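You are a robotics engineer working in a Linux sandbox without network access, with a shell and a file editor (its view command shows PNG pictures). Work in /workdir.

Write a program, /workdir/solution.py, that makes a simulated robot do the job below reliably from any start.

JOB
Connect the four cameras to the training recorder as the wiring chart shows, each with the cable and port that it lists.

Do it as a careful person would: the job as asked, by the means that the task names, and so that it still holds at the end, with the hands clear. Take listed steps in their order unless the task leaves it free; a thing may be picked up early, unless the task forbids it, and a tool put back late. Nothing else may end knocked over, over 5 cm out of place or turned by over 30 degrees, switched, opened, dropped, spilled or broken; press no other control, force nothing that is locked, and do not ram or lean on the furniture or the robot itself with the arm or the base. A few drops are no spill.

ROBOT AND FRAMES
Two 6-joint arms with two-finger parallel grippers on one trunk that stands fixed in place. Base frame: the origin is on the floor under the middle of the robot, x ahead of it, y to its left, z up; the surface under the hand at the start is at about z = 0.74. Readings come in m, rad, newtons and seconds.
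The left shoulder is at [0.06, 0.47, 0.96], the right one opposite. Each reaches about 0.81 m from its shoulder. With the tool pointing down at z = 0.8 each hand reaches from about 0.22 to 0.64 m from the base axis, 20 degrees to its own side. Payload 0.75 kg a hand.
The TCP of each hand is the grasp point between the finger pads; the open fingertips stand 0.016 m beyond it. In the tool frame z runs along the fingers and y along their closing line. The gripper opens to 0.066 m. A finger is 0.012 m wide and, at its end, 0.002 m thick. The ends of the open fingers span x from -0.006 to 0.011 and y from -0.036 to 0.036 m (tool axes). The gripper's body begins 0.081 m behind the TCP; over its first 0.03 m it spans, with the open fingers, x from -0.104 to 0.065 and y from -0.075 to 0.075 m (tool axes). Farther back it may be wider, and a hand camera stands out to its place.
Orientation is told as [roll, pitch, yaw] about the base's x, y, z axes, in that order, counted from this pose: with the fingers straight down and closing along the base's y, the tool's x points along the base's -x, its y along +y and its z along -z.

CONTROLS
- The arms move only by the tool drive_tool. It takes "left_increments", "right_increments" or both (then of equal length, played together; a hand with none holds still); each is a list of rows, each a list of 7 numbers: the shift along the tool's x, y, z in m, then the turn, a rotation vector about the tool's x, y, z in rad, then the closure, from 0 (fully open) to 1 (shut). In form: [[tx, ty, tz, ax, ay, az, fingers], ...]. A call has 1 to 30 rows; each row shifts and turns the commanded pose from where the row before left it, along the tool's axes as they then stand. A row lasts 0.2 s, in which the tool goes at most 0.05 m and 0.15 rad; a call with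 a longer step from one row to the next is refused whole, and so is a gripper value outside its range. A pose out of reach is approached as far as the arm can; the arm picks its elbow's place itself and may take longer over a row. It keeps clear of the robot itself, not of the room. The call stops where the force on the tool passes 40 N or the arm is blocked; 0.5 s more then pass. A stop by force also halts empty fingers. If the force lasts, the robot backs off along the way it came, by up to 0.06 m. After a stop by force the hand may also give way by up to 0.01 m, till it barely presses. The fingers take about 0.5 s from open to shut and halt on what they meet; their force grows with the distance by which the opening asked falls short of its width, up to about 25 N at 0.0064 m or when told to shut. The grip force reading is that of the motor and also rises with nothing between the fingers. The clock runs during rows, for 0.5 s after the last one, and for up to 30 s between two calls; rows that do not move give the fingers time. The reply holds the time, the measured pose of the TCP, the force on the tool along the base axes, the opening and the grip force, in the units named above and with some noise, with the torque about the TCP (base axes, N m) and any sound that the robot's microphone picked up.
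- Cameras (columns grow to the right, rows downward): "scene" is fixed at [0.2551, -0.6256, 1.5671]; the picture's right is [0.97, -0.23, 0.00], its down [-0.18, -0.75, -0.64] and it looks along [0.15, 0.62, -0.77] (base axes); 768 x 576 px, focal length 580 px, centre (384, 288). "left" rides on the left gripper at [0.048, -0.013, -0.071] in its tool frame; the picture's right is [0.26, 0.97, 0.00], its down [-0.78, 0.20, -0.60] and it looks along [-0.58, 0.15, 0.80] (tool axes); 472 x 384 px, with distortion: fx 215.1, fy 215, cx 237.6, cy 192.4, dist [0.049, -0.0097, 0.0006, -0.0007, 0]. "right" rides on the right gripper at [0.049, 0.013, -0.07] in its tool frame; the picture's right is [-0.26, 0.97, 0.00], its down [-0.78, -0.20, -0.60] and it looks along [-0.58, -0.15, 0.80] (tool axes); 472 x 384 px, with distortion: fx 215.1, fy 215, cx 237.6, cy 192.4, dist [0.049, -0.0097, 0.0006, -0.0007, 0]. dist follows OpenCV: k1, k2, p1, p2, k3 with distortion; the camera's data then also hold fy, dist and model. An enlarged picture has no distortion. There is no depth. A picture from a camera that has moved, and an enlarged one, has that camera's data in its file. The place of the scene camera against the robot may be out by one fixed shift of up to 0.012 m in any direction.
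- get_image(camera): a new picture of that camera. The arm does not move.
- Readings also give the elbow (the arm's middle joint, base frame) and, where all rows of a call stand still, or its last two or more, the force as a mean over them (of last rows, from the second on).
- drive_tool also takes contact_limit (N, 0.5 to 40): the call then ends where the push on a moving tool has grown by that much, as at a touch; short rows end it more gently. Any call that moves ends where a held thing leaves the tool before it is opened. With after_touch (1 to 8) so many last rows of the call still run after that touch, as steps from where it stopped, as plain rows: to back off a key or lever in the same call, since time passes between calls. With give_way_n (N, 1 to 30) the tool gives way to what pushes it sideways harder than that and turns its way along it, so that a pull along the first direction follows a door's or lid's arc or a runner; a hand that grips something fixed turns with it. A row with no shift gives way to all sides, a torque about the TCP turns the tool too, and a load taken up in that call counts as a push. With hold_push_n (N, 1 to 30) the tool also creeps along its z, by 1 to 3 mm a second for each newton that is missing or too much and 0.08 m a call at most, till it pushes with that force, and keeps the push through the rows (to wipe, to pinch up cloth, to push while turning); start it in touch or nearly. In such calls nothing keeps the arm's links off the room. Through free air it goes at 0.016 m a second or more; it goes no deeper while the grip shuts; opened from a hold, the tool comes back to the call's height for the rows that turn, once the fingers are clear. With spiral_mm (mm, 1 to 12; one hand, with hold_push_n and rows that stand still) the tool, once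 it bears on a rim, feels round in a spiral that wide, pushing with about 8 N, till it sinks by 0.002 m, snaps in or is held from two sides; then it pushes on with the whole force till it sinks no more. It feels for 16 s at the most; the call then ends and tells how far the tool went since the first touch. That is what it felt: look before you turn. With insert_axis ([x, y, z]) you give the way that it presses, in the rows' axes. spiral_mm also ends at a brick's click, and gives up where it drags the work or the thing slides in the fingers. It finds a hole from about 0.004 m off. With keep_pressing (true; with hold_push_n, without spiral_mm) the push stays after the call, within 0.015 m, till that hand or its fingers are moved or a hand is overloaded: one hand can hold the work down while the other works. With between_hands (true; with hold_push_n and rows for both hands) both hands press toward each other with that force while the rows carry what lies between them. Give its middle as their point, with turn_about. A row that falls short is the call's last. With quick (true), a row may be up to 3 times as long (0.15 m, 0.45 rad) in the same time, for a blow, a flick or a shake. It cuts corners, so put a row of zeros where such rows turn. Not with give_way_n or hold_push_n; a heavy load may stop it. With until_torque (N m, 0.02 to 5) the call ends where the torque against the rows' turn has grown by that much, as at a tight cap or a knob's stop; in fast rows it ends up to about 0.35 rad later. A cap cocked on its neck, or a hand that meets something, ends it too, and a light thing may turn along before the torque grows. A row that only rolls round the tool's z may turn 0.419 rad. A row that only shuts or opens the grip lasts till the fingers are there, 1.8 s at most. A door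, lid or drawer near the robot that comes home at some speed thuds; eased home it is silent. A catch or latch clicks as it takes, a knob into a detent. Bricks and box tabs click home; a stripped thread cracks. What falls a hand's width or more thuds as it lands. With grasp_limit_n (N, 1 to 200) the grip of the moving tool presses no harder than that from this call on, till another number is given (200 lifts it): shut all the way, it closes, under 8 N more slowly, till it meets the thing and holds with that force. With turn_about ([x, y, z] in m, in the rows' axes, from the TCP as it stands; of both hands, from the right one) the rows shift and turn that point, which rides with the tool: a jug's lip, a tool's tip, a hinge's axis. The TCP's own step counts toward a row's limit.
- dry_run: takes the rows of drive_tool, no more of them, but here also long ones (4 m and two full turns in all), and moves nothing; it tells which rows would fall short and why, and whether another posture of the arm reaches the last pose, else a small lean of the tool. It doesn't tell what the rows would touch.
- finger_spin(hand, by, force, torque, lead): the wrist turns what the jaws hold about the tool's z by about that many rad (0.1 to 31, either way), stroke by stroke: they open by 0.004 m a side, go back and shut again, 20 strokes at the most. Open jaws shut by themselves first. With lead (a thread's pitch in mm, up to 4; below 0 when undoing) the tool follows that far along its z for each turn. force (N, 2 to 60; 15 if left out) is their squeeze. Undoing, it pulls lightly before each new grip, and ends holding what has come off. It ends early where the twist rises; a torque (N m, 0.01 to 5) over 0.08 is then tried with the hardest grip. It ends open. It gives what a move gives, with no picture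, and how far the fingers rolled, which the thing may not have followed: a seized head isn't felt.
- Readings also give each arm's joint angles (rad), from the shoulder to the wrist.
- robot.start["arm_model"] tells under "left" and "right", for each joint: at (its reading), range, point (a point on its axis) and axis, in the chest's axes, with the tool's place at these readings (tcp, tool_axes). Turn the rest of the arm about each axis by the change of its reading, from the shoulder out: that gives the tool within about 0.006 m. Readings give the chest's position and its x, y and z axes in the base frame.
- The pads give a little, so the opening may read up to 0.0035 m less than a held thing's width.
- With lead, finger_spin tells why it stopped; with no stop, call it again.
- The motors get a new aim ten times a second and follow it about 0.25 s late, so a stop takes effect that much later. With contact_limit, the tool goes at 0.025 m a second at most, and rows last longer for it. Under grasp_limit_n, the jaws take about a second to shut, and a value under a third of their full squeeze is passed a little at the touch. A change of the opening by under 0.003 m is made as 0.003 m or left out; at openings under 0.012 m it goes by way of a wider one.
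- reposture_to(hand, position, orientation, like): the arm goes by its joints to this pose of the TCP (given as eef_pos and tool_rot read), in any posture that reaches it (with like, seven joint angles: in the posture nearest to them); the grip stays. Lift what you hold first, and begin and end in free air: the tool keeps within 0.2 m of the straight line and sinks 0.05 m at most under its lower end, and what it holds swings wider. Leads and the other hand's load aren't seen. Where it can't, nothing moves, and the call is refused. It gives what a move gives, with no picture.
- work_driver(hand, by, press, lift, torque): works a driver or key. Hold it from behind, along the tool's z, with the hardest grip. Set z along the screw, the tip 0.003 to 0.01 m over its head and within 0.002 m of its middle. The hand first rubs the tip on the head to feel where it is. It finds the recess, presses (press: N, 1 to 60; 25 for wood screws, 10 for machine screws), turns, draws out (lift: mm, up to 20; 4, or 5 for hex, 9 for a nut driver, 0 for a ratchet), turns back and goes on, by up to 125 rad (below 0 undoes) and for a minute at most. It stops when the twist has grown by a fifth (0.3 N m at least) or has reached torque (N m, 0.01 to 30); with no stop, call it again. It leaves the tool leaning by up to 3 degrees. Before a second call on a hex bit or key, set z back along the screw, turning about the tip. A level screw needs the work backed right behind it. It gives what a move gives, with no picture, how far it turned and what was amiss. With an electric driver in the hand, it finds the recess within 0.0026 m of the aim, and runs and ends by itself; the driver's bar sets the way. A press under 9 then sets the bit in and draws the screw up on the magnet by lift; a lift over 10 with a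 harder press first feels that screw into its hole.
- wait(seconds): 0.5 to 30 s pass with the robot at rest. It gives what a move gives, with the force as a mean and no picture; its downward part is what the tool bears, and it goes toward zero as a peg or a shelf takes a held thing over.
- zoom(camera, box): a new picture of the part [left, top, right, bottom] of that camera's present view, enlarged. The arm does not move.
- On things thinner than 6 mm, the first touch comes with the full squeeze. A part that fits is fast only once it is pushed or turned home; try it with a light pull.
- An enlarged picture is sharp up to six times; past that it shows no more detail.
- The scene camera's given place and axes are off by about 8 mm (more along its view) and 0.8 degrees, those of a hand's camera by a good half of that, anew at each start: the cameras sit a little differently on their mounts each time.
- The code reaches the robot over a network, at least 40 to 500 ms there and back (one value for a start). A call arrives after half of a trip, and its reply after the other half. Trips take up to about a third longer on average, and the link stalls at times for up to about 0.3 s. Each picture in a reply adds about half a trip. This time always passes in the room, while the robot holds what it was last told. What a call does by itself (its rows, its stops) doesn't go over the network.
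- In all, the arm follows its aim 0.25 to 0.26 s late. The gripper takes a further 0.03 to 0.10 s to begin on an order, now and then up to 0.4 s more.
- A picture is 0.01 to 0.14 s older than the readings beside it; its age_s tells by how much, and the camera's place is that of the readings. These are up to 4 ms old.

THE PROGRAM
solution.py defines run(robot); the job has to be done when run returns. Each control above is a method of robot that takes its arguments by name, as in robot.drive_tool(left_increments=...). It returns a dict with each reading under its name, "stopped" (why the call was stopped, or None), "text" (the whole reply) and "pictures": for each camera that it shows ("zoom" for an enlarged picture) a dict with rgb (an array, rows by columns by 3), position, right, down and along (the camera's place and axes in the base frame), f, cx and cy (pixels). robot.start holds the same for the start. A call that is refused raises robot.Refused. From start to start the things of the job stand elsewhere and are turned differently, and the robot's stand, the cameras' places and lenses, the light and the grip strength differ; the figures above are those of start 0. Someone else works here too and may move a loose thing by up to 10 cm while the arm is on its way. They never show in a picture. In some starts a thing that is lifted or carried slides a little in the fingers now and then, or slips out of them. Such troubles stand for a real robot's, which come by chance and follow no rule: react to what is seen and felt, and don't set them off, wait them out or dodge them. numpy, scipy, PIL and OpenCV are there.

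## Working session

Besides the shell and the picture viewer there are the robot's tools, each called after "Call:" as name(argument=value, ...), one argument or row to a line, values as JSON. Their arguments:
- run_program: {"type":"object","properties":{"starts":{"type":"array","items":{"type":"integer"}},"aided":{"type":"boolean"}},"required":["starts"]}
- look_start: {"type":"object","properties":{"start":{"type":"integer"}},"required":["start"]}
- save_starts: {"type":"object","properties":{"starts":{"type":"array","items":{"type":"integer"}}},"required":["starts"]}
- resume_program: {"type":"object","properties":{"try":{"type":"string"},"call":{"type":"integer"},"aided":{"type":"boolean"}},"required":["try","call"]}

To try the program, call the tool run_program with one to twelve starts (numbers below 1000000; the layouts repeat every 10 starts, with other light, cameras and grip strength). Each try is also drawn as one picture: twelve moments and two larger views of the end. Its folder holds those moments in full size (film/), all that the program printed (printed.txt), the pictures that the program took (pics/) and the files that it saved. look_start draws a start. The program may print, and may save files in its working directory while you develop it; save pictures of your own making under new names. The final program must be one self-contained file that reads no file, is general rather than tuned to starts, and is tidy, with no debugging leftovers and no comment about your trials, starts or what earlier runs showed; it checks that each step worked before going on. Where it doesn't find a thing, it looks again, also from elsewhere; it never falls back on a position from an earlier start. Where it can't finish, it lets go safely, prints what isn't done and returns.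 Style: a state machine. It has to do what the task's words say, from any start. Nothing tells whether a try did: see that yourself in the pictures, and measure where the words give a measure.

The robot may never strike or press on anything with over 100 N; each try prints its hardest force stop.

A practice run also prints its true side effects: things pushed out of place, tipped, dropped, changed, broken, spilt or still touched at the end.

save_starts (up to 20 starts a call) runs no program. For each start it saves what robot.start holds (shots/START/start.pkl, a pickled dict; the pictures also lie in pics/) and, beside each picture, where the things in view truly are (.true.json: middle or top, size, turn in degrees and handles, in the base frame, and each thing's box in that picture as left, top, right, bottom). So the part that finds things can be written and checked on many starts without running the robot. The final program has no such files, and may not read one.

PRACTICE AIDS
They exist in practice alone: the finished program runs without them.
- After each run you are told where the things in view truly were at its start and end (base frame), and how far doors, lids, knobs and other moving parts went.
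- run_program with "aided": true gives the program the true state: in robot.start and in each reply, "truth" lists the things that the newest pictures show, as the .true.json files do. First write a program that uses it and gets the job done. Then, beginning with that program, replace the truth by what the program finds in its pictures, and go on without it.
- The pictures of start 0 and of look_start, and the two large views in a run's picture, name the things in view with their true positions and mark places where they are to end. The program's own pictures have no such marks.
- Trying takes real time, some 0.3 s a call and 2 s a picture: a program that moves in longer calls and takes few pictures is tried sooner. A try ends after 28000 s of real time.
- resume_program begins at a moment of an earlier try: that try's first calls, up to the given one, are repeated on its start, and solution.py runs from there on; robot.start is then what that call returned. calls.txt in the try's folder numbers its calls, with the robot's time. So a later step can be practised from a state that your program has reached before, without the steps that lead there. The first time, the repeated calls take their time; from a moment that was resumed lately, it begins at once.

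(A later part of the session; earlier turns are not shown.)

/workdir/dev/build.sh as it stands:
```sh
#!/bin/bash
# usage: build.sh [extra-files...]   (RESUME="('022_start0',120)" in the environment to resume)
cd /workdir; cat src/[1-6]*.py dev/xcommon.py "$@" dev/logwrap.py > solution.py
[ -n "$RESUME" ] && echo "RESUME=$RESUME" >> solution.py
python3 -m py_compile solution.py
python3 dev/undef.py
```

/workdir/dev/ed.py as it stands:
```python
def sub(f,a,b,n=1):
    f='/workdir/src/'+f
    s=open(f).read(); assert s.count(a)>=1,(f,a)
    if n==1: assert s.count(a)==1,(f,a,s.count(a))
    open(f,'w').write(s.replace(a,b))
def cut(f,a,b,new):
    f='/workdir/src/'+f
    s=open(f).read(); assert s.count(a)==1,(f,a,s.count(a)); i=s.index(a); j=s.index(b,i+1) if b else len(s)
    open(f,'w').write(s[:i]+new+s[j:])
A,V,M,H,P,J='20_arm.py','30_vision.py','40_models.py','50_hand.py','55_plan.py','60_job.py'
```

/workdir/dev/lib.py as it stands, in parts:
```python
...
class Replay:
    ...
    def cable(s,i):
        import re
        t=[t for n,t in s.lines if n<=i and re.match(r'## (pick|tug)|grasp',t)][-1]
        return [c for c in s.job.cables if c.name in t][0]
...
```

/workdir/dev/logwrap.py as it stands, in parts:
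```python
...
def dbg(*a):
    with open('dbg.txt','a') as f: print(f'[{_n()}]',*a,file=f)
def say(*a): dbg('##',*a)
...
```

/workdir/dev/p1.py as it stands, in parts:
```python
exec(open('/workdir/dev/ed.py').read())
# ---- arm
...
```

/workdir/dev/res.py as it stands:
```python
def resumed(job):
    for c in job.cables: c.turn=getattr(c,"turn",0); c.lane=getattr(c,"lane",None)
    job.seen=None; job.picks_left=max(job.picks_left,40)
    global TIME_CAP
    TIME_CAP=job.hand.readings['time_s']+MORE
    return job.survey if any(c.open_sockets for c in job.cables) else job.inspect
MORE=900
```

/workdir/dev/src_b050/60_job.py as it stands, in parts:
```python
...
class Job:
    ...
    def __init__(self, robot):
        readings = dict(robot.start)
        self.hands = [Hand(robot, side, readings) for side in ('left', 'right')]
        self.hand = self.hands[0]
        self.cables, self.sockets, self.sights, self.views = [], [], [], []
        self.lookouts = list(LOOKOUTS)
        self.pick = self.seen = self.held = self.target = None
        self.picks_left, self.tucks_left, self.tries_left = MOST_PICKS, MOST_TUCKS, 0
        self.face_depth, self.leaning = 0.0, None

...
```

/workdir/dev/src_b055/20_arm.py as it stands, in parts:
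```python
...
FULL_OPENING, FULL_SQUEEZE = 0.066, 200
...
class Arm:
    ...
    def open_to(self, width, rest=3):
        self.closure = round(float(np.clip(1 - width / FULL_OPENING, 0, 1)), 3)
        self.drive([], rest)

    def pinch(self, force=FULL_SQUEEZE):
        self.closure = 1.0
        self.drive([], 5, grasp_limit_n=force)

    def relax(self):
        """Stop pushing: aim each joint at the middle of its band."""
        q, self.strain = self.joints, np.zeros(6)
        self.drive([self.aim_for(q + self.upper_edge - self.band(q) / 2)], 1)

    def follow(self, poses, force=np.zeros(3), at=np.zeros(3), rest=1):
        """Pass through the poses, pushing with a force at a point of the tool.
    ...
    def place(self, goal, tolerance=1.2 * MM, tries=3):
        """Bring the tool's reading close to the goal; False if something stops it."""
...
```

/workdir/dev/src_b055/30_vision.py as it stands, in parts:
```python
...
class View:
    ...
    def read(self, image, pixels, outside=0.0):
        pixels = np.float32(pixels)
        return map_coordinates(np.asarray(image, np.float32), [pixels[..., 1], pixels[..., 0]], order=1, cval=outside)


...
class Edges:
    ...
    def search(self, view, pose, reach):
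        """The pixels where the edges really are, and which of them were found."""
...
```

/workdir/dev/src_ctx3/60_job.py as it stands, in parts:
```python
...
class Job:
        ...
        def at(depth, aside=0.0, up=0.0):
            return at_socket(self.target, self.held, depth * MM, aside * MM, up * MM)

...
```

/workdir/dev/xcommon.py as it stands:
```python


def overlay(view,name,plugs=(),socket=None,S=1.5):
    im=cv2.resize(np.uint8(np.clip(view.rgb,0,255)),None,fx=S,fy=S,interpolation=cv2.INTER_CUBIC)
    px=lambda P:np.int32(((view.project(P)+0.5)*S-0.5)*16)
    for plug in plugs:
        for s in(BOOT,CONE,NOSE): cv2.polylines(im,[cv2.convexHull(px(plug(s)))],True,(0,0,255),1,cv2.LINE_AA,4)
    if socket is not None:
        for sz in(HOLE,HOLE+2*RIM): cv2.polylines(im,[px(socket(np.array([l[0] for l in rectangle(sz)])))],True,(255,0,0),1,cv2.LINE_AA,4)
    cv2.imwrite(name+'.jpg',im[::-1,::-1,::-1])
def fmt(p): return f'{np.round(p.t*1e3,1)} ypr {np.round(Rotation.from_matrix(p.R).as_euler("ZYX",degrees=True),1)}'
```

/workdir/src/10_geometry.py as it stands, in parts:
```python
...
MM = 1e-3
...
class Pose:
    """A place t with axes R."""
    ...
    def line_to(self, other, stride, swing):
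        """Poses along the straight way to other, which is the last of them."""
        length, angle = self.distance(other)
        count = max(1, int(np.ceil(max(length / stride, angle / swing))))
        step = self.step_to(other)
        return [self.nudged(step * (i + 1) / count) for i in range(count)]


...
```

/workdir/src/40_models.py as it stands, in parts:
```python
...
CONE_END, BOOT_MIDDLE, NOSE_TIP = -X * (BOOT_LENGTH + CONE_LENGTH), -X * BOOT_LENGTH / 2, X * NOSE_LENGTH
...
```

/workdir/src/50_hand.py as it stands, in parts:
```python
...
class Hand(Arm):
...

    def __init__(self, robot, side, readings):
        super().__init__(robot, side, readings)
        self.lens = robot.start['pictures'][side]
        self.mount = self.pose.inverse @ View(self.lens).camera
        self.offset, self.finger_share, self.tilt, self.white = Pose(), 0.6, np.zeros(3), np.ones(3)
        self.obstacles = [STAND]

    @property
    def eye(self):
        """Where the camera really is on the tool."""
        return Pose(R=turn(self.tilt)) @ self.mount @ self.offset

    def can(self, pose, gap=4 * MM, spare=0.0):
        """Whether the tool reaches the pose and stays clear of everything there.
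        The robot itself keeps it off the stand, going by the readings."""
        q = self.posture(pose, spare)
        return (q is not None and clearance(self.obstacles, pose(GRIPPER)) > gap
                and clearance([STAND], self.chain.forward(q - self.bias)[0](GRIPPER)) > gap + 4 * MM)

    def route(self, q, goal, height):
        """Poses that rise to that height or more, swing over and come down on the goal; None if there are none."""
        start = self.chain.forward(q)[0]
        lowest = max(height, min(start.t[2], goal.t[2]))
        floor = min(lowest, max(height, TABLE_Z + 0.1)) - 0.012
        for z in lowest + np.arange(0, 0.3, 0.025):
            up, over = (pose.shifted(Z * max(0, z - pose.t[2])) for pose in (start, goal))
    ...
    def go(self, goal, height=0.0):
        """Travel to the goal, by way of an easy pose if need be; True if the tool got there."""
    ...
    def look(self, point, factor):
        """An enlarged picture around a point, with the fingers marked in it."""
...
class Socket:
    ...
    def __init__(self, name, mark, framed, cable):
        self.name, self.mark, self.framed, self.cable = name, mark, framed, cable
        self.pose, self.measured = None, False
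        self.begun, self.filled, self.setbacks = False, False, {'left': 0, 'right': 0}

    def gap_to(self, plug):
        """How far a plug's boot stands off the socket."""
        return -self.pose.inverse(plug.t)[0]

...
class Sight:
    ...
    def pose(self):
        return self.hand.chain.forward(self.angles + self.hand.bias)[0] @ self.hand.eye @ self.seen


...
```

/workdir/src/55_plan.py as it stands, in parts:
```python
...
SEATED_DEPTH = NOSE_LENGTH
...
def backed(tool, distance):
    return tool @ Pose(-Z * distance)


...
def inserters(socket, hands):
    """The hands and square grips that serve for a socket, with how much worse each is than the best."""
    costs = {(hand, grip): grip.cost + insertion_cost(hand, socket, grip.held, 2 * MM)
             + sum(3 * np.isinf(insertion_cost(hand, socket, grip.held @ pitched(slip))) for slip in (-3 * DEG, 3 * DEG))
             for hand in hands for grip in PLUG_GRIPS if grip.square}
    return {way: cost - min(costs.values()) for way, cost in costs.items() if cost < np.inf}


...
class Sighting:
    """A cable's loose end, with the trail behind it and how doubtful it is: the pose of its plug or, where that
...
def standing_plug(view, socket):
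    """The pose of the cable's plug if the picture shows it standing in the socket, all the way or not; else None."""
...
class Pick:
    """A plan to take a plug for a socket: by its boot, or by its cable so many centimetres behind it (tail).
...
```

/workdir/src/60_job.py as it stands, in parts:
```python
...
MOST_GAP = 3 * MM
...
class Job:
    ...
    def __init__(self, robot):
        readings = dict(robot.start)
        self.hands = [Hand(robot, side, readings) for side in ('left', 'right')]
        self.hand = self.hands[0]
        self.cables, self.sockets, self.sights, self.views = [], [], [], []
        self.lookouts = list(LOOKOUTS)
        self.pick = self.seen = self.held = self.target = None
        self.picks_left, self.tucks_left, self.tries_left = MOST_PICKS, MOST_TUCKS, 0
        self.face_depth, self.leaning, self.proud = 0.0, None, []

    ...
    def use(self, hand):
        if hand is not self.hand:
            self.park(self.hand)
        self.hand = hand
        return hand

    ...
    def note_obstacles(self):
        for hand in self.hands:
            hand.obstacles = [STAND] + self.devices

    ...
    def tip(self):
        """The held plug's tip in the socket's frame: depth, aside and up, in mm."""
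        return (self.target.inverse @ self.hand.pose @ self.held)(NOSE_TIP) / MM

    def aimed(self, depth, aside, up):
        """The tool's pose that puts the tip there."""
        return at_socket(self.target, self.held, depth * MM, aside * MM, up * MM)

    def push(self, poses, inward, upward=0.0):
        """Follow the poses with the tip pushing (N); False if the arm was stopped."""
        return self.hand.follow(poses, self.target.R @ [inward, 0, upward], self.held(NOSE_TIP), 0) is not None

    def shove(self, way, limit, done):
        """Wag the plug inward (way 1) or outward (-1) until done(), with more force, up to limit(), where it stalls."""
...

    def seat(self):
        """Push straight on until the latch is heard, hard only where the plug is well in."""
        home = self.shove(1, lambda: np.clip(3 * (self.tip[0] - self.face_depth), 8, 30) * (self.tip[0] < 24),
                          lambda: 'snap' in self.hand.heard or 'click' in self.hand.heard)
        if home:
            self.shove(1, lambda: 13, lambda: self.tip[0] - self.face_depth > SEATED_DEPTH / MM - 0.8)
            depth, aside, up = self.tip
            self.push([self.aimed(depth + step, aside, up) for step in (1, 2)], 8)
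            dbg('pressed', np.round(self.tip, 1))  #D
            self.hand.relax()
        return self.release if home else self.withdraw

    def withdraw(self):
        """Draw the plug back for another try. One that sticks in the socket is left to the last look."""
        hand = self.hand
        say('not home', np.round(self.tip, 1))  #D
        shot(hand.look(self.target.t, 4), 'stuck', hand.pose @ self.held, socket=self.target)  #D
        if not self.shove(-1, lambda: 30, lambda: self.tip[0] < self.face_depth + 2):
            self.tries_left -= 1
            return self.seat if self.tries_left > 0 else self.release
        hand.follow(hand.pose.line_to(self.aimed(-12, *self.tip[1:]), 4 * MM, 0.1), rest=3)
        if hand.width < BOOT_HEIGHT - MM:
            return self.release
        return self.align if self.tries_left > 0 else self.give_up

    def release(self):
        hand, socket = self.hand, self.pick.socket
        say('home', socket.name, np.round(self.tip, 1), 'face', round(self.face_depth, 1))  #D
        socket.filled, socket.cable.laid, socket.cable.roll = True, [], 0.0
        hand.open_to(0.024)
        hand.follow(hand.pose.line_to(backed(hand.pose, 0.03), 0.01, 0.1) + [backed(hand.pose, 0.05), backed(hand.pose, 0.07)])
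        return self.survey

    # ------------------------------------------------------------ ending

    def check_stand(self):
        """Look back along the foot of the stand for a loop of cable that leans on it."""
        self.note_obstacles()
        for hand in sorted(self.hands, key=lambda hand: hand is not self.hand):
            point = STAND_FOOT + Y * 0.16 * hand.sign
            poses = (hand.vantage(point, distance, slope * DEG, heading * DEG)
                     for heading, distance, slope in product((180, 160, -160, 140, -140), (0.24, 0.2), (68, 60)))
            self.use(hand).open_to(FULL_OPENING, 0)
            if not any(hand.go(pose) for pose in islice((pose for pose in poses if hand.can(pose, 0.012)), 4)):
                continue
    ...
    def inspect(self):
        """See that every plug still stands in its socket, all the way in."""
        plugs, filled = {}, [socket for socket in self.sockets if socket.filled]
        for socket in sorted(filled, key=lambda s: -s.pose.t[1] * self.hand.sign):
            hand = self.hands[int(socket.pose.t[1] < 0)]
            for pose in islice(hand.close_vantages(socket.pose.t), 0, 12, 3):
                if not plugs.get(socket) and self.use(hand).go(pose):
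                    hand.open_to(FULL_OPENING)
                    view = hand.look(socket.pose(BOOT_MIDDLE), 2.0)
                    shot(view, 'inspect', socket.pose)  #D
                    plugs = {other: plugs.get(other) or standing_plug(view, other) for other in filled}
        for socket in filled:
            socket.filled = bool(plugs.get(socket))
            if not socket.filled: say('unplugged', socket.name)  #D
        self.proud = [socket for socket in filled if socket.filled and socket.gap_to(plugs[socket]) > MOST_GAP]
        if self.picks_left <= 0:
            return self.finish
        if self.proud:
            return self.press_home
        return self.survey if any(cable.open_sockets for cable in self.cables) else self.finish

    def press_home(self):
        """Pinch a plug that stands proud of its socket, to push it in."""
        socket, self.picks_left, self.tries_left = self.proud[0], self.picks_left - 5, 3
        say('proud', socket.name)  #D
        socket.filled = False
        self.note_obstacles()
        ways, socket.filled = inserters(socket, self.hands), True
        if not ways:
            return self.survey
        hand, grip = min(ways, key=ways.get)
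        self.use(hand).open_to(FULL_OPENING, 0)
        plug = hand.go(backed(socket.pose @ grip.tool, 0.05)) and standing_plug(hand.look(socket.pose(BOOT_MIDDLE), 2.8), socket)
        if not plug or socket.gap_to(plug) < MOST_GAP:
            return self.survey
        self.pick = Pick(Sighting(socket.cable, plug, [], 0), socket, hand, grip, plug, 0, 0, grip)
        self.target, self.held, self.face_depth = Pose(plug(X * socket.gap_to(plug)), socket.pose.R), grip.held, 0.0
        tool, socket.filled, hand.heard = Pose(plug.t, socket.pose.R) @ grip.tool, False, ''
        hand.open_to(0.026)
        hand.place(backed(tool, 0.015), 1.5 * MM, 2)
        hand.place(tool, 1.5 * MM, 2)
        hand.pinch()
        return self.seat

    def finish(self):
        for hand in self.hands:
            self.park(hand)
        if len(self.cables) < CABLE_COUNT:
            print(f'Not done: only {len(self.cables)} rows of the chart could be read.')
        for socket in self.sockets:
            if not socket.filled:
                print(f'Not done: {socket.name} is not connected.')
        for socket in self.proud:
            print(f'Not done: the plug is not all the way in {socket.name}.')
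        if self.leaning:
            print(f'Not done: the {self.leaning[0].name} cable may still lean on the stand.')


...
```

```bash
cd /workdir && cut -c1-200 runs/056_start146/dbg.txt | grep -v reconciled | awk '!/shows/ || /purple cable.s recorder/' | head -130
```

```text
[484] -- inspect t 958 cpu 0
[498] shows the purple cable's recorder port 0.99 4012 72 1.0 [-7.1 -1.   0.3]
[504] -- press_home t 1005 cpu 1
[504] ## proud the purple cable's recorder port
[506] shows the purple cable's recorder port 0.99 7205 90 1.0 [-7.8 -1.   0.4]
[512] -- seat t 1023 cpu 1
[513] shove 5 [ 8.7 -0.4  0.1] [ 0.2 -0.   0.4] [-13.5, 10.9, 4.1]
[514] shove 6 [ 9.4 -0.6 -0.1] [0.1 0.  0.2] [-20.7, 18.5, 4.6]
[515] shove 10 [12.3 -0.4  0.2] [-0.2 -0.2  0.4] [-12.9, 4.0, 2.3]
[516] shove 11 [14.  -0.1  0.2] [0.2 0.  0.2] [-25.7, 17.3, 3.1]
[517] shove 12 [14.1 -0.4  0.2] [0.4 0.1 0. ] [-29.4, 20.5, 5.1]
[518] shove 16 [14.3 -0.5  0. ] [ 0.6 -0.  -0.2] [-25.9, 10.3, 5.5]
[519]    [stopped] stopped in row 3 (left hand): the force on the tool passed its limit at 40 N (the readings are from after the stop); the commanded pose is now the mea
[519] shove 20 [15.6 -0.8  1.3] [ 1.2 -0.6 -0.6] [-4.5, 9.7, 2.4]
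[520]    [stopped] stopped in row 4 (left hand): the force on the tool passed its limit at 40 N (the readings are from after the stop); the commanded pose is now the mea
[520] shove 24 [16.2 -1.   1. ] [ 1.7 -0.4 -1. ] [-1.6, 1.7, 2.6]
[521]    [stopped] stopped in row 5 (left hand): the force on the tool passed its limit at 40 N (the readings are from after the stop); the commanded pose is now the mea
[521] shove 28 [16.9 -1.   1.3] [ 1.9 -0.7 -1.4] [-7.5, 11.6, 1.0]
[522] -- withdraw t 1044 cpu 2
[522] ## not home [17.2 -1.2  1. ]
[524] shove -5 [17.2 -0.6  0.7] [ 0.5 -0.   0.1] [-7.5, -4.7, -2.3]
[525] shove -9 [17.1 -0.5  0.7] [0.1 0.1 0.2] [3.4, -14.0, -2.8]
[526] shove -13 [16.9 -0.3  0.8] [-0.2  0.3  0.6] [2.4, -6.7, -3.5]
[527] shove -17 [16.8 -0.3  0.8] [-0.2  0.3  0.5] [6.8, -8.2, -1.7]
[528] shove -21 [16.6 -0.2  1.1] [-0.3  0.3  0.5] [8.3, -2.5, -3.9]
[529] shove -25 [16.1 -0.2  1.3] [-0.5  0.5  0.7] [14.9, -6.7, -3.5]
[530] shove -29 [13.9 -0.3  0.9] [-0.2  0.7  0.6] [17.9, -8.3, -1.5]
[531] shove -30 [11.4 -0.2  0.9] [-0.2  0.7  0.9] [18.9, -8.8, 1.3]
[532] -- seat t 1065 cpu 2
[533]    [stopped] stopped in row 5 (left hand): the force on the tool passed its limit at 40 N (the readings are from after the stop); the commanded pose is now the mea
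[533] shove 5 [17.4 -0.4  1.1] [ 0.6 -0.1  0. ] [-1.5, 4.1, 1.9]
[534]    [stopped] stopped in row 5 (left hand): the force on the tool passed its limit at 40 N (the readings are from after the stop); the commanded pose is now the mea
[534] shove 6 [17.6 -0.6  1. ] [ 1.4  0.1 -0.7] [-2.4, 4.0, 1.3]
[535]    [stopped] stopped in row 5 (left hand): the force on the tool passed its limit at 40 N (the readings are from after the stop); the commanded pose is now the mea
[535] shove 10 [17.9 -0.8  1.1] [ 1.4 -0.  -0.8] [-4.9, 5.5, 0.4]
[536]    [stopped] stopped in row 5 (left hand): the force on the tool passed its limit at 40 N (the readings are from after the stop); the commanded pose is now the mea
[536] shove 14 [19.2 -1.   0.7] [ 2.  -0.1 -1. ] [-4.7, 5.1, 2.6]
[537]    [stopped] stopped in row 5 (left hand): the force on the tool passed its limit at 40 N (the readings are from after the stop); the commanded pose is now the mea
[537] shove 18 [19.5 -1.   0.8] [ 1.7 -0.2 -1. ] [-5.5, 7.4, 1.4]
[538]    [stopped] stopped in row 5 (left hand): the force on the tool passed its limit at 40 N (the readings are from after the stop); the commanded pose is now the mea
[538] shove 22 [19.7 -1.1  1.1] [ 1.9 -0.4 -1.1] [-4.8, 8.2, 1.5]
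[539]    [stopped] stopped in row 5 (left hand): the force on the tool passed its limit at 40 N (the readings are from after the stop); the commanded pose is now the mea
[539] shove 26 [20.6 -1.   1.2] [ 2.  -0.4 -1. ] [-4.9, 7.3, 1.2]
[540]    [stopped] stopped in row 5 (left hand): the force on the tool passed its limit at 41 N (the readings are from after the stop); the commanded pose is now the mea
[540] shove 30 [20.7 -0.9  1.3] [ 1.8 -0.5 -0.8] [-6.6, 10.1, 1.2]
[541]    [stopped] stopped in row 2 (left hand): the force on the tool passed its limit at 40 N (the readings are from after the stop); the commanded pose is now the mea
[541] -- withdraw t 1081 cpu 2
[541] ## not home [20.7 -0.8  1.2]
[543] shove -5 [20.9 -0.7  0.8] [ 0.5  0.  -0. ] [-2.4, -10.6, -4.5]
[544] shove -9 [20.8 -0.7  0.8] [ 0.4  0.1 -0.1] [0.6, -8.7, -4.0]
[545] shove -13 [20.8 -0.5  0.9] [0.  0.  0.1] [7.4, -14.0, -3.1]
[546] shove -17 [20.6 -0.3  1.1] [-0.1  0.3  0.4] [11.0, -12.7, -3.6]
[547] shove -21 [20.4 -0.2  1.2] [-0.1  0.3  0.4] [13.7, -9.4, -3.8]
[548] shove -25 [19.6 -0.3  1.1] [-0.1  0.3  0.4] [13.7, -6.3, -3.2]
[549] shove -29 [18.2  0.1  1. ] [-0.3  0.5  0.7] [19.6, -10.2, -1.8]
[550] -- seat t 1099 cpu 2
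[551]    [stopped] stopped in row 4 (left hand): the force on the tool passed its limit at 40 N (the readings are from after the stop); the commanded pose is now the mea
[551] shove 5 [20.8 -0.3  1.4] [ 1.   0.1 -0.3] [-4.5, 6.6, 1.5]
[552]    [stopped] stopped in row 5 (left hand): the force on the tool passed its limit at 40 N (the readings are from after the stop); the commanded pose is now the mea
[552] shove 6 [20.8 -0.3  1.4] [ 1.1  0.2 -0.3] [-5.0, 6.9, 1.0]
[553]    [stopped] stopped in row 5 (left hand): the force on the tool passed its limit at 40 N (the readings are from after the stop); the commanded pose is now the mea
[553] shove 10 [20.8 -0.3  1.4] [ 1.1  0.1 -0.3] [-5.2, 8.9, 1.1]
[554]    [stopped] stopped in row 5 (left hand): the force on the tool passed its limit at 43 N (the readings are from after the stop); the commanded pose is now the mea
[554] shove 14 [20.8 -0.4  1.4] [ 1.3  0.1 -0.3] [-5.8, 7.3, 2.0]
[555]    [stopped] stopped in row 5 (left hand): the force on the tool passed its limit at 44 N (the readings are from after the stop); the commanded pose is now the mea
[555] shove 18 [20.8 -0.5  1.4] [ 1.4 -0.2 -0.4] [-6.3, 7.8, 2.7]
[556]    [stopped] stopped in row 4 (left hand): the force on the tool passed its limit at 42 N (the readings are from after the stop); the commanded pose is now the mea
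[556] shove 22 [20.7 -0.5  1.4] [ 1.5 -0.2 -0.4] [-6.2, 8.4, 2.3]
[557]    [stopped] stopped in row 5 (left hand): the force on the tool passed its limit at 42 N (the readings are from after the stop); the commanded pose is now the mea
[557] shove 26 [20.7 -0.6  1.4] [ 1.6 -0.4 -0.5] [-5.4, 8.9, 1.7]
[558]    [stopped] stopped in row 5 (left hand): the force on the tool passed its limit at 45 N (the readings are from after the stop); the commanded pose is now the mea
[558] shove 30 [20.7 -0.6  1.4] [ 1.7 -0.4 -0.5] [-7.5, 10.5, 1.0]
[559] -- withdraw t 1116 cpu 2
[559] ## not home [20.9 -0.9  1. ]
[561] shove -5 [20.8 -0.7  0.8] [ 0.5  0.  -0.1] [-6.3, -7.6, -1.3]
[562] shove -9 [20.7 -0.6  0.9] [ 0.4  0.1 -0. ] [-10.4, 7.5, -2.8]
[563] shove -13 [20.6 -0.5  1. ] [0.1 0.1 0.2] [-5.0, 5.4, -1.3]
[564] shove -17 [20.5 -0.5  1.1] [-0.1  0.3  0.2] [11.7, -13.4, -2.4]
[565] shove -21 [20.4 -0.4  1.3] [-0.2  0.3  0.5] [8.6, -2.5, -3.0]
[566] shove -25 [19.8 -0.3  1.2] [-0.2  0.4  0.4] [9.5, -0.8, -1.6]
[567] shove -29 [18.2  0.   1.2] [-0.1  0.6  0.7] [11.9, 2.5, -0.3]
[568] shove -30 [16.7 -0.2  1.3] [-0.4  0.6  0.8] [18.7, -7.7, -0.3]
[569] -- release t 1136 cpu 2
[569] ## home the purple cable's recorder port [19.9 -0.7  0.9] face 0.0
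[571] -- survey t 1140 cpu 2
[571] -- check_stand t 1140 cpu 2
[575] lean orange 0 
[575] lean green 0 
[575] lean red 0 
[575] lean purple 0 
[578] lean orange 0 
[578] lean green 0 
[578] lean red 0 
[578] lean purple 0 
[578] -- inspect t 1166 cpu 2
[592] shows the purple cable's recorder port 1.0 3936 62 0.91 [-0.1  0.1  0.4]
[598] -- finish t 1213 cpu 3
```

```bash
cd /workdir && grep -h -o "not home.*" runs/0{39,45,50,51,55}*/dbg.txt | tr -s ' ' | cut -c10- | tr '\n' ' '; echo; grep -h "## home" runs/0{50,55}*/dbg.txt | python3 -c "
import sys,re,numpy as np
d=[]
for l in sys.stdin:
    m=re.search(r'\] .*\[\s*(\S+).*face (\S+)',l); d.append(float(m[1])-float(m[2]))
print(len(d),np.percentile(d,[0,2,10,50,90,98,100]).round(1))"; grep -h -c "heard: snap" runs/055*/dbg.txt | tr '\n' ' '; grep -h -B6 -A8 "heard: snap" runs/051_start146/dbg.txt | tail -16 | cut -c1-160
```

```text
[ 0.7 -10.3 13.2] [ 0.8 -4.3 1.5] [1.3 3.9 0.9] [0.9 0.6 1.5] [ 1. -8.9 5.2] [ 3.4 0.3 -5.2] [ 0.2 -15.3 10.3] [1.3 5.3 1.1] [0.7 6.6 3.7] [19. 0.3 3.8] [1.2 1.6 1.3] [-4.6 -2.6 -8.6] [15.3 1.9 5.8] [-1.2 -3.7 2.7] [-1. -3.4 2.7] [ 0.7 5.4 10.1] [ 2.2 -6.9 13.4] [6.2 3.4 9.8] [ 0.8 -10.9 9.1] [ 0.1 -6.4 3. ] [ 0.2 -4.7 2.7] [ 0.2 -6.2 3.3] [ 2.3 10.7 9.6] [1.2 7. 5.2] [ 0.7 -3.3 0.9] [ 0.5 -5.5 2.9] [ 0.6 -6.5 2.3] [2.6 0.6 0.4] [ 1.5 -4.5 8. ] [0.6 5.2 1.7] [ 0.8 -1.7 3.6] [-3. -5.8 5.4] [ 1.7 -8.7 7.2] [-0.6 5. 1.8] [1.8 0.8 2.3] [1.7 6.5 4.1] [ 2.1 -0.1 0.4] [ 1.2 -4.8 3.4] [0.2 4.3 0.3] [1.4 5.7 0.8] [12.7 2.2 -1.5] [ 0.7 -6.7 4.7] 
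186 [11.4 12.3 12.8 13.4 13.8 14.2 14.8]
8 8 8 6 8 8 8 8 8 8 8 7 --
[461] enter [-4.2  1.6  0.8] [-2.1 -0.8  1.2] [-1.8 -0.8  1.1] [ 0.9 -1.   2. ]
[461] -- seat t 896 cpu 40
[462] shove 5 [ 3.8 -0.8  2.2] [-0.2  0.1  0.4] [-15.9, 16.7, 2.6]
[463] shove 6 [ 4.4 -1.3  1.9] [0.3 0.2 0.4] [-20.2, 17.0, 3.6]
[464] shove 10 [ 5.5 -1.7  1.9] [-0.   0.2  0.4] [-25.0, 20.1, 4.0]
[465] shove 14 [ 7.2 -1.6  1.8] [-0.   0.1  0.7] [-31.2, 20.9, 2.1]
[466]    [text] heard: snap
[466] shove 15 [10.5 -1.6  1.8] [-0.1 -0.1  0.4] [-29.6, 18.6, 2.0]
[468] shove 5 [10.6 -1.1  1.3] [-0.1  0.3  0.6] [-23.3, 19.9, 4.9]
[469] shove 9 [10.7 -1.2  1.2] [0.  0.2 0.6] [-23.5, 15.4, 4.1]
[470] shove 13 [11.  -1.4  0.9] [0.1 0.1 0.3] [-31.7, 20.4, 6.1]
[471] shove 17 [10.7 -0.9  1.2] [ 0.4 -0.1  0.1] [-10.3, 10.5, 0.7]
[472] shove 21 [10.7 -1.1  1.1] [ 0.2 -0.2  0.1] [-11.9, 7.0, -1.1]
[474] pressed [ 7.3 -0.9  1.2]
[475] -- release t 926 cpu 40
```

```bash
cd /workdir && python3 - <<'E'
exec(open('/workdir/dev/ed.py').read())
cut(J,"    def seat(self):","    def withdraw(self):",'''    def seat(self):
        """Push straight on until the latch is heard or the plug is all the way in; hard only where it is well in."""
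        def limit():
            return np.clip(3 * self.depth, 8, 30) if self.depth < full + 0.5 else 16 * (self.depth < full + 9)

        full = SEATED_DEPTH / MM
        if self.shove(1, limit, lambda: self.snapped):
            self.shove(1, lambda: 13, lambda: self.depth > full - 0.8)
        elif self.depth < full - 0.8 or np.abs(self.tip[1:]).max() > 2.5:
            return self.withdraw
        depth, aside, up = self.tip
        self.push([self.aimed(depth + step, aside, up) for step in (1, 2)], 8)
        dbg('pressed', np.round(self.tip, 1))  #D
        self.hand.relax()
        return self.release

''')
sub(J,"lambda: self.tip[0] < self.face_depth + 2)","lambda: self.depth < 2)")
sub(J,"One that sticks in the socket is left to the last look.","One that sticks in the socket is let go and looked at.")
cut(J,"    def release(self):","    # ------------------------------------------------------------ ending",'''    def release(self):
        hand = self.hand
        say('home', self.pick.socket.name, np.round(self.tip, 1), 'face', round(self.face_depth, 1))  #D
        hand.open_to(0.024)
        hand.follow(hand.pose.line_to(backed(hand.pose, 0.03), 0.01, 0.1) + [backed(hand.pose, 0.05), backed(hand.pose, 0.07)])
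        hand.open_to(FULL_OPENING)
        return self.verify

    def verify(self):
        """See how the plug stands in its socket."""
        socket = self.pick.socket
        plug = standing_plug(self.hand.look(socket.pose(BOOT_MIDDLE), 2.8), socket)
        if not plug: say('not seen')  #D
        socket.filled, socket.proud = self.snapped or bool(plug), bool(plug) and socket.gap_to(plug) > MOST_GAP
        if socket.filled:
            socket.cable.laid, socket.cable.roll = [], 0.0
        return self.press_home if socket.proud and self.picks_left > 0 else self.survey

''')
cut(J,"    def press_home(self):","    def finish(self):","")
sub(J,"    # ------------------------------------------------------------ ending",'''    def press_home(self):
        """Pinch a plug that stands proud of its socket, to push it in."""
        socket = next(socket for socket in self.sockets if socket.proud)
        say('proud', socket.name)  #D
        self.picks_left, self.tries_left, socket.filled = self.picks_left - 5, 3, False
        self.note_obstacles()
        ways, socket.filled, socket.proud = inserters(socket, self.hands), True, False
        if not ways:
            return self.survey
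        hand, grip = min(ways, key=ways.get)
        self.use(hand).open_to(FULL_OPENING, 0)
        plug = hand.go(backed(socket.pose @ grip.tool, 0.05)) and standing_plug(hand.look(socket.pose(BOOT_MIDDLE), 2.8), socket)
        if not plug or socket.gap_to(plug) < MOST_GAP:
            return self.survey
        plug, socket.filled = Pose(plug.t, socket.pose.R), False
        self.pick = Pick(Sighting(socket.cable, plug, [], 0), socket, hand, grip, plug, 0, 0, grip)
        self.target, self.held, self.face_depth, hand.heard = plug @ Pose(X * socket.gap_to(plug)), grip.held, 0.0, ''
        hand.open_to(0.026)
        for distance in (0.015, 0):
            hand.place(backed(plug @ grip.tool, distance), 1.5 * MM, 2)
        hand.pinch()
        return self.seat

    # ------------------------------------------------------------ ending''')
sub(J,"plugs, filled = {}, [socket for socket in self.sockets if socket.filled]\n        for socket in sorted(filled,","plugs, begun = {}, [socket for socket in self.sockets if socket.begun]\n        for socket in sorted(begun,")
sub(J,"standing_plug(view, other) for other in filled}","standing_plug(view, other) for other in begun}")
cut(J,"        for socket in filled:\n","        return self.survey if any(",'''        for socket in begun:
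            socket.filled = bool(plugs.get(socket))
            socket.proud = socket.filled and socket.gap_to(plugs[socket]) > MOST_GAP
            if not socket.filled: say('unplugged', socket.name)  #D
        if self.picks_left <= 0:
            return self.finish
        if any(socket.proud for socket in begun):
            return self.press_home
''')
sub(J,"""        for socket in self.proud:
            print(f'Not done: the plug is not all the way in {socket.name}.')
""","")
sub(J,"            if not socket.filled:\n                print(","            if socket.proud or not socket.filled:\n                print(")
sub(J,"self.face_depth, self.leaning, self.proud = 0.0, None, []","self.face_depth, self.leaning = 0.0, None")
sub(J,"    def aimed(self, depth",'''    @property
    def depth(self):
        """How far the tip is past the face as that was felt, in mm."""
        return self.tip[0] - self.face_depth

    @property
    def snapped(self):
        """Whether the plug has been heard to go home."""
        return 'snap' in self.hand.heard or 'click' in self.hand.heard

    def aimed(self, depth''')
sub(H,"self.begun, self.filled, self.setbacks = False, False, {'left': 0, 'right': 0}","self.begun = self.filled = self.proud = False\n        self.setbacks = {'left': 0, 'right': 0}")
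E
sed -i 's/    job.seen=None;/    for s in job.sockets: s.proud=False\n    job.seen=None;/' dev/res.py; RESUME="[('051_start146',484),('055_start179',1126),('055_start179',452)]" dev/build.sh dev/res.py
```

```text
(no output)
```

Call:
resume_program(
  try="051_start146",
  call=484,
)

```text
start 146: the program ran to its end; ended at 1208 s after 98 calls; force stops 3, the hardest at 40 N; side effects: none; picture: runs/057_start146/film.png
truly, at the start (base frame, m): red network cable middle [0.382, 0.337, 0.743]; red plug middle [0.28, 0.184, 0.745], turned 154.0 degrees; red plug middle [0.323, 0.163, 0.745], turned 154.0 degrees; green network cable middle [0.448, -0.232, 0.743]; green plug middle [0.385, -0.072, 0.745], turned 33.0 degrees; green plug middle [0.425, -0.046, 0.745], turned 33.0 degrees; orange network cable middle [0.317, 0.252, 0.746]; orange plug middle [0.392, 0.085, 0.745], turned -147.0 degrees; orange plug middle [0.432, 0.111, 0.745], turned -147.0 degrees; purple network cable middle [0.271, -0.175, 0.743]; purple plug middle [0.306, 0.006, 0.745], turned -18.0 degrees; purple plug middle [0.351, -0.009, 0.745], turned -18.0 degrees
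truly, at the end (base frame, m): red network cable middle [0.354, 0.186, 0.753]; red plug middle [0.507, -0.008, 0.772], turned -90.0 degrees; red plug middle [0.507, 0.379, 0.772], turned -88.0 degrees; green network cable middle [0.335, 0.12, 0.752]; green plug middle [0.507, 0.245, 0.772], turned -89.0 degrees; green plug middle [0.507, 0.064, 0.772], turned -89.0 degrees; orange network cable middle [0.341, -0.083, 0.756]; orange plug middle [0.507, -0.225, 0.772], turned -91.0 degrees; orange plug middle [0.507, -0.044, 0.772], turned -91.0 degrees; purple network cable middle [0.354, -0.166, 0.753]; purple plug middle [0.507, 0.028, 0.772], turned -91.0 degrees; purple plug middle [0.507, -0.36, 0.772], turned -91.0 degrees
```

Call:
resume_program(
  try="055_start179",
  call=452,
)

```text
start 179: the program ran to its end; ended at 1779 s after 533 calls; force stops 1, the hardest at 40 N; side effects: none; picture: runs/058_start179/film.png
truly, at the start (base frame, m): red network cable middle [0.222, 0.334, 0.744]; red plug middle [0.184, 0.15, 0.745], turned 177.0 degrees; red plug middle [0.227, 0.156, 0.745], turned 173.0 degrees; green network cable middle [0.388, -0.323, 0.743]; green plug middle [0.375, -0.149, 0.745], turned 12.0 degrees; green plug middle [0.422, -0.139, 0.745], turned 12.0 degrees; orange network cable middle [0.32, 0.281, 0.744]; orange plug middle [0.38, 0.107, 0.745], turned -156.0 degrees; orange plug middle [0.422, 0.128, 0.745], turned -152.0 degrees; purple network cable middle [0.282, -0.201, 0.743]; purple plug middle [0.291, -0.017, 0.745], turned -10.0 degrees; purple plug middle [0.338, -0.026, 0.745], turned -10.0 degrees
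truly, at the end (base frame, m): red network cable middle [0.282, 0.188, 0.755]; red plug middle [0.457, 0.38, 0.772], turned -88.0 degrees; red plug middle [0.13, -0.041, 0.74], turned 124.0 degrees; green network cable middle [0.324, 0.1, 0.757]; green plug middle [0.456, 0.245, 0.772], turned -88.0 degrees; green plug middle [0.457, 0.064, 0.772], turned -90.0 degrees; orange network cable middle [0.306, -0.059, 0.753]; orange plug middle [0.457, -0.224, 0.772], turned -92.0 degrees; orange plug middle [0.457, -0.043, 0.772], turned -92.0 degrees; purple network cable middle [0.304, -0.167, 0.753]; purple plug middle [0.457, 0.028, 0.772], turned -90.0 degrees; purple plug middle [0.457, -0.36, 0.772], turned -90.0 degrees
Not done: the red cable's recorder port is not connected.
```

```bash
cd /workdir; awk -F'[][]' '$2>=504 && $2<=545' runs/057_start146/dbg.txt | cut -c1-150 | grep -v -E "lean|stopped" | head -40; python3 dev/brief.py 058 | cut -c1-150; python3 dev/story.py 058_start179 0 2000
```

```text
[504] shows the red cable's camera 1.0 2956 43 1.0 [ 0.4  0.2 -0.3]
[504] -- press_home t 1005 cpu 1
[504] ## proud the purple cable's recorder port
[506] shows the purple cable's recorder port 0.95 7448 43 0.48 [-8.  -1.9 -0.4]
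[506] -- survey t 1011 cpu 1
[506] -- check_stand t 1011 cpu 1
[512] -- inspect t 1037 cpu 2
[516] shows the purple cable's camera 0.97 4709 77 1.0 [-2.   0.3 -1. ]
[519] shows the orange cable's camera 1.0 4432 77 1.0 [-0.5 -0.4 -0.7]
[522] shows the orange cable's recorder port 1.0 4919 64 1.0 [ 0.3 -0.2  0.1]
[522] shows the red cable's recorder port 1.0 6297 78 0.95 [ 0.7 -0.4  0.1]
[526] shows the green cable's recorder port 0.99 3709 62 0.97 [-0.8 -0.1  0.3]
[526] shows the purple cable's recorder port 0.98 4154 71 1.0 [-7.1 -1.   0.1]
[529] shows the green cable's camera 0.99 3897 70 1.0 [ 1.2  0.2 -0.1]
[532] shows the red cable's camera 1.0 2902 41 1.0 [ 0.6  0.3 -0.2]
[532] -- press_home t 1084 cpu 3
[532] ## proud the purple cable's recorder port
[534] shows the purple cable's recorder port 0.99 7392 85 0.96 [-7.7 -1.4  0.6]
[540] -- seat t 1103 cpu 3
[541] shove 5 [ 8.   0.4 -0.4] [-0.2  0.   0.5] [-15.6, 15.0, 4.0]
[542] shove 6 [ 9.3  0.  -0.6] [0.  0.1 0.3] [-20.9, 18.3, 4.7]
[543] shove 10 [12.1  0.3 -0.4] [-0.1 -0.2  0.3] [-16.4, 8.9, 3.4]
[544] shove 11 [13.7  0.4  0.2] [ 0.1 -0.  -0. ] [-24.0, 13.7, 5.3]
[545] shove 12 [13.9  0.4  0. ] [0.4 0.  0.2] [-30.9, 21.3, 6.7]
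== 058_start179
473 tug Gp L 22 (8,0,0) [.595 .015] -1.3 w.0034 >(43.18.6.)
511 tug Gp L 18 (8,0,0) [.515 .065] 8.2 w.003 >(41.14.6.)
533 tug Gp L 3 (8,0,-24) [.464 .061] 68.
542 tug Gp R 1 (8,0,-36) [.465 .061] 76.
555 tug Gp L 12 (8,0,0) [.462 .073] 16. w.0021 >(33.14.75.)
578 tug Gp R 9 (8,0,0) [.463 .109] 36. w.0
594 tug Gp L 7 (8,0,0) [.465 .119] 4. w.0
610 tug Gp L 5 (25,0,-12) [.463 .108] 56.
636 tug Gp L 15 (8,0,0) [.468 .109] 24. w.0029 >(39.28.6.)
662 Gp L (40,0,-17) d40 [.439 .246] 92 g l !stop give up >(29.34.105.)
693 Gp L (25,0,0) d25 [.29 .333] 116 g l e not home [1.2 -7.2 12.2] e not home [.3 -8.4 12. ] e not home [.7 -9.3 1.8] e not home [1.7 -6.1 1. ] give 
787 Gp L (25,-15,-9) d25 [.406 .324] 80 g l e HOME
828 Pp R (40,42,0) d40 [.209 -.045] 96 g !short
842 Pp R (40,42,9) d40 [.206 -.04 ] 96 g !short
856 tug Pp R 12 (-30,-25,12) [.207 -.039] 76. w.0036 >(37.6.6.)
878 Pp L (21,0,0) d21 [.423 .013] 32 g l e HOME
934 Rp L (40,0,0) d40 [.251 .214] 164
937 tug Rp L 9 (8,0,12) [.155 .237] 12.
968 Rp L (40,0,-9) d40 [.236 .231] 136
972 Rp L (40,15,0) d40 [.191 .272] 148
975 tug Rp L 3 (25,0,0) [.176 .212] -172.
```

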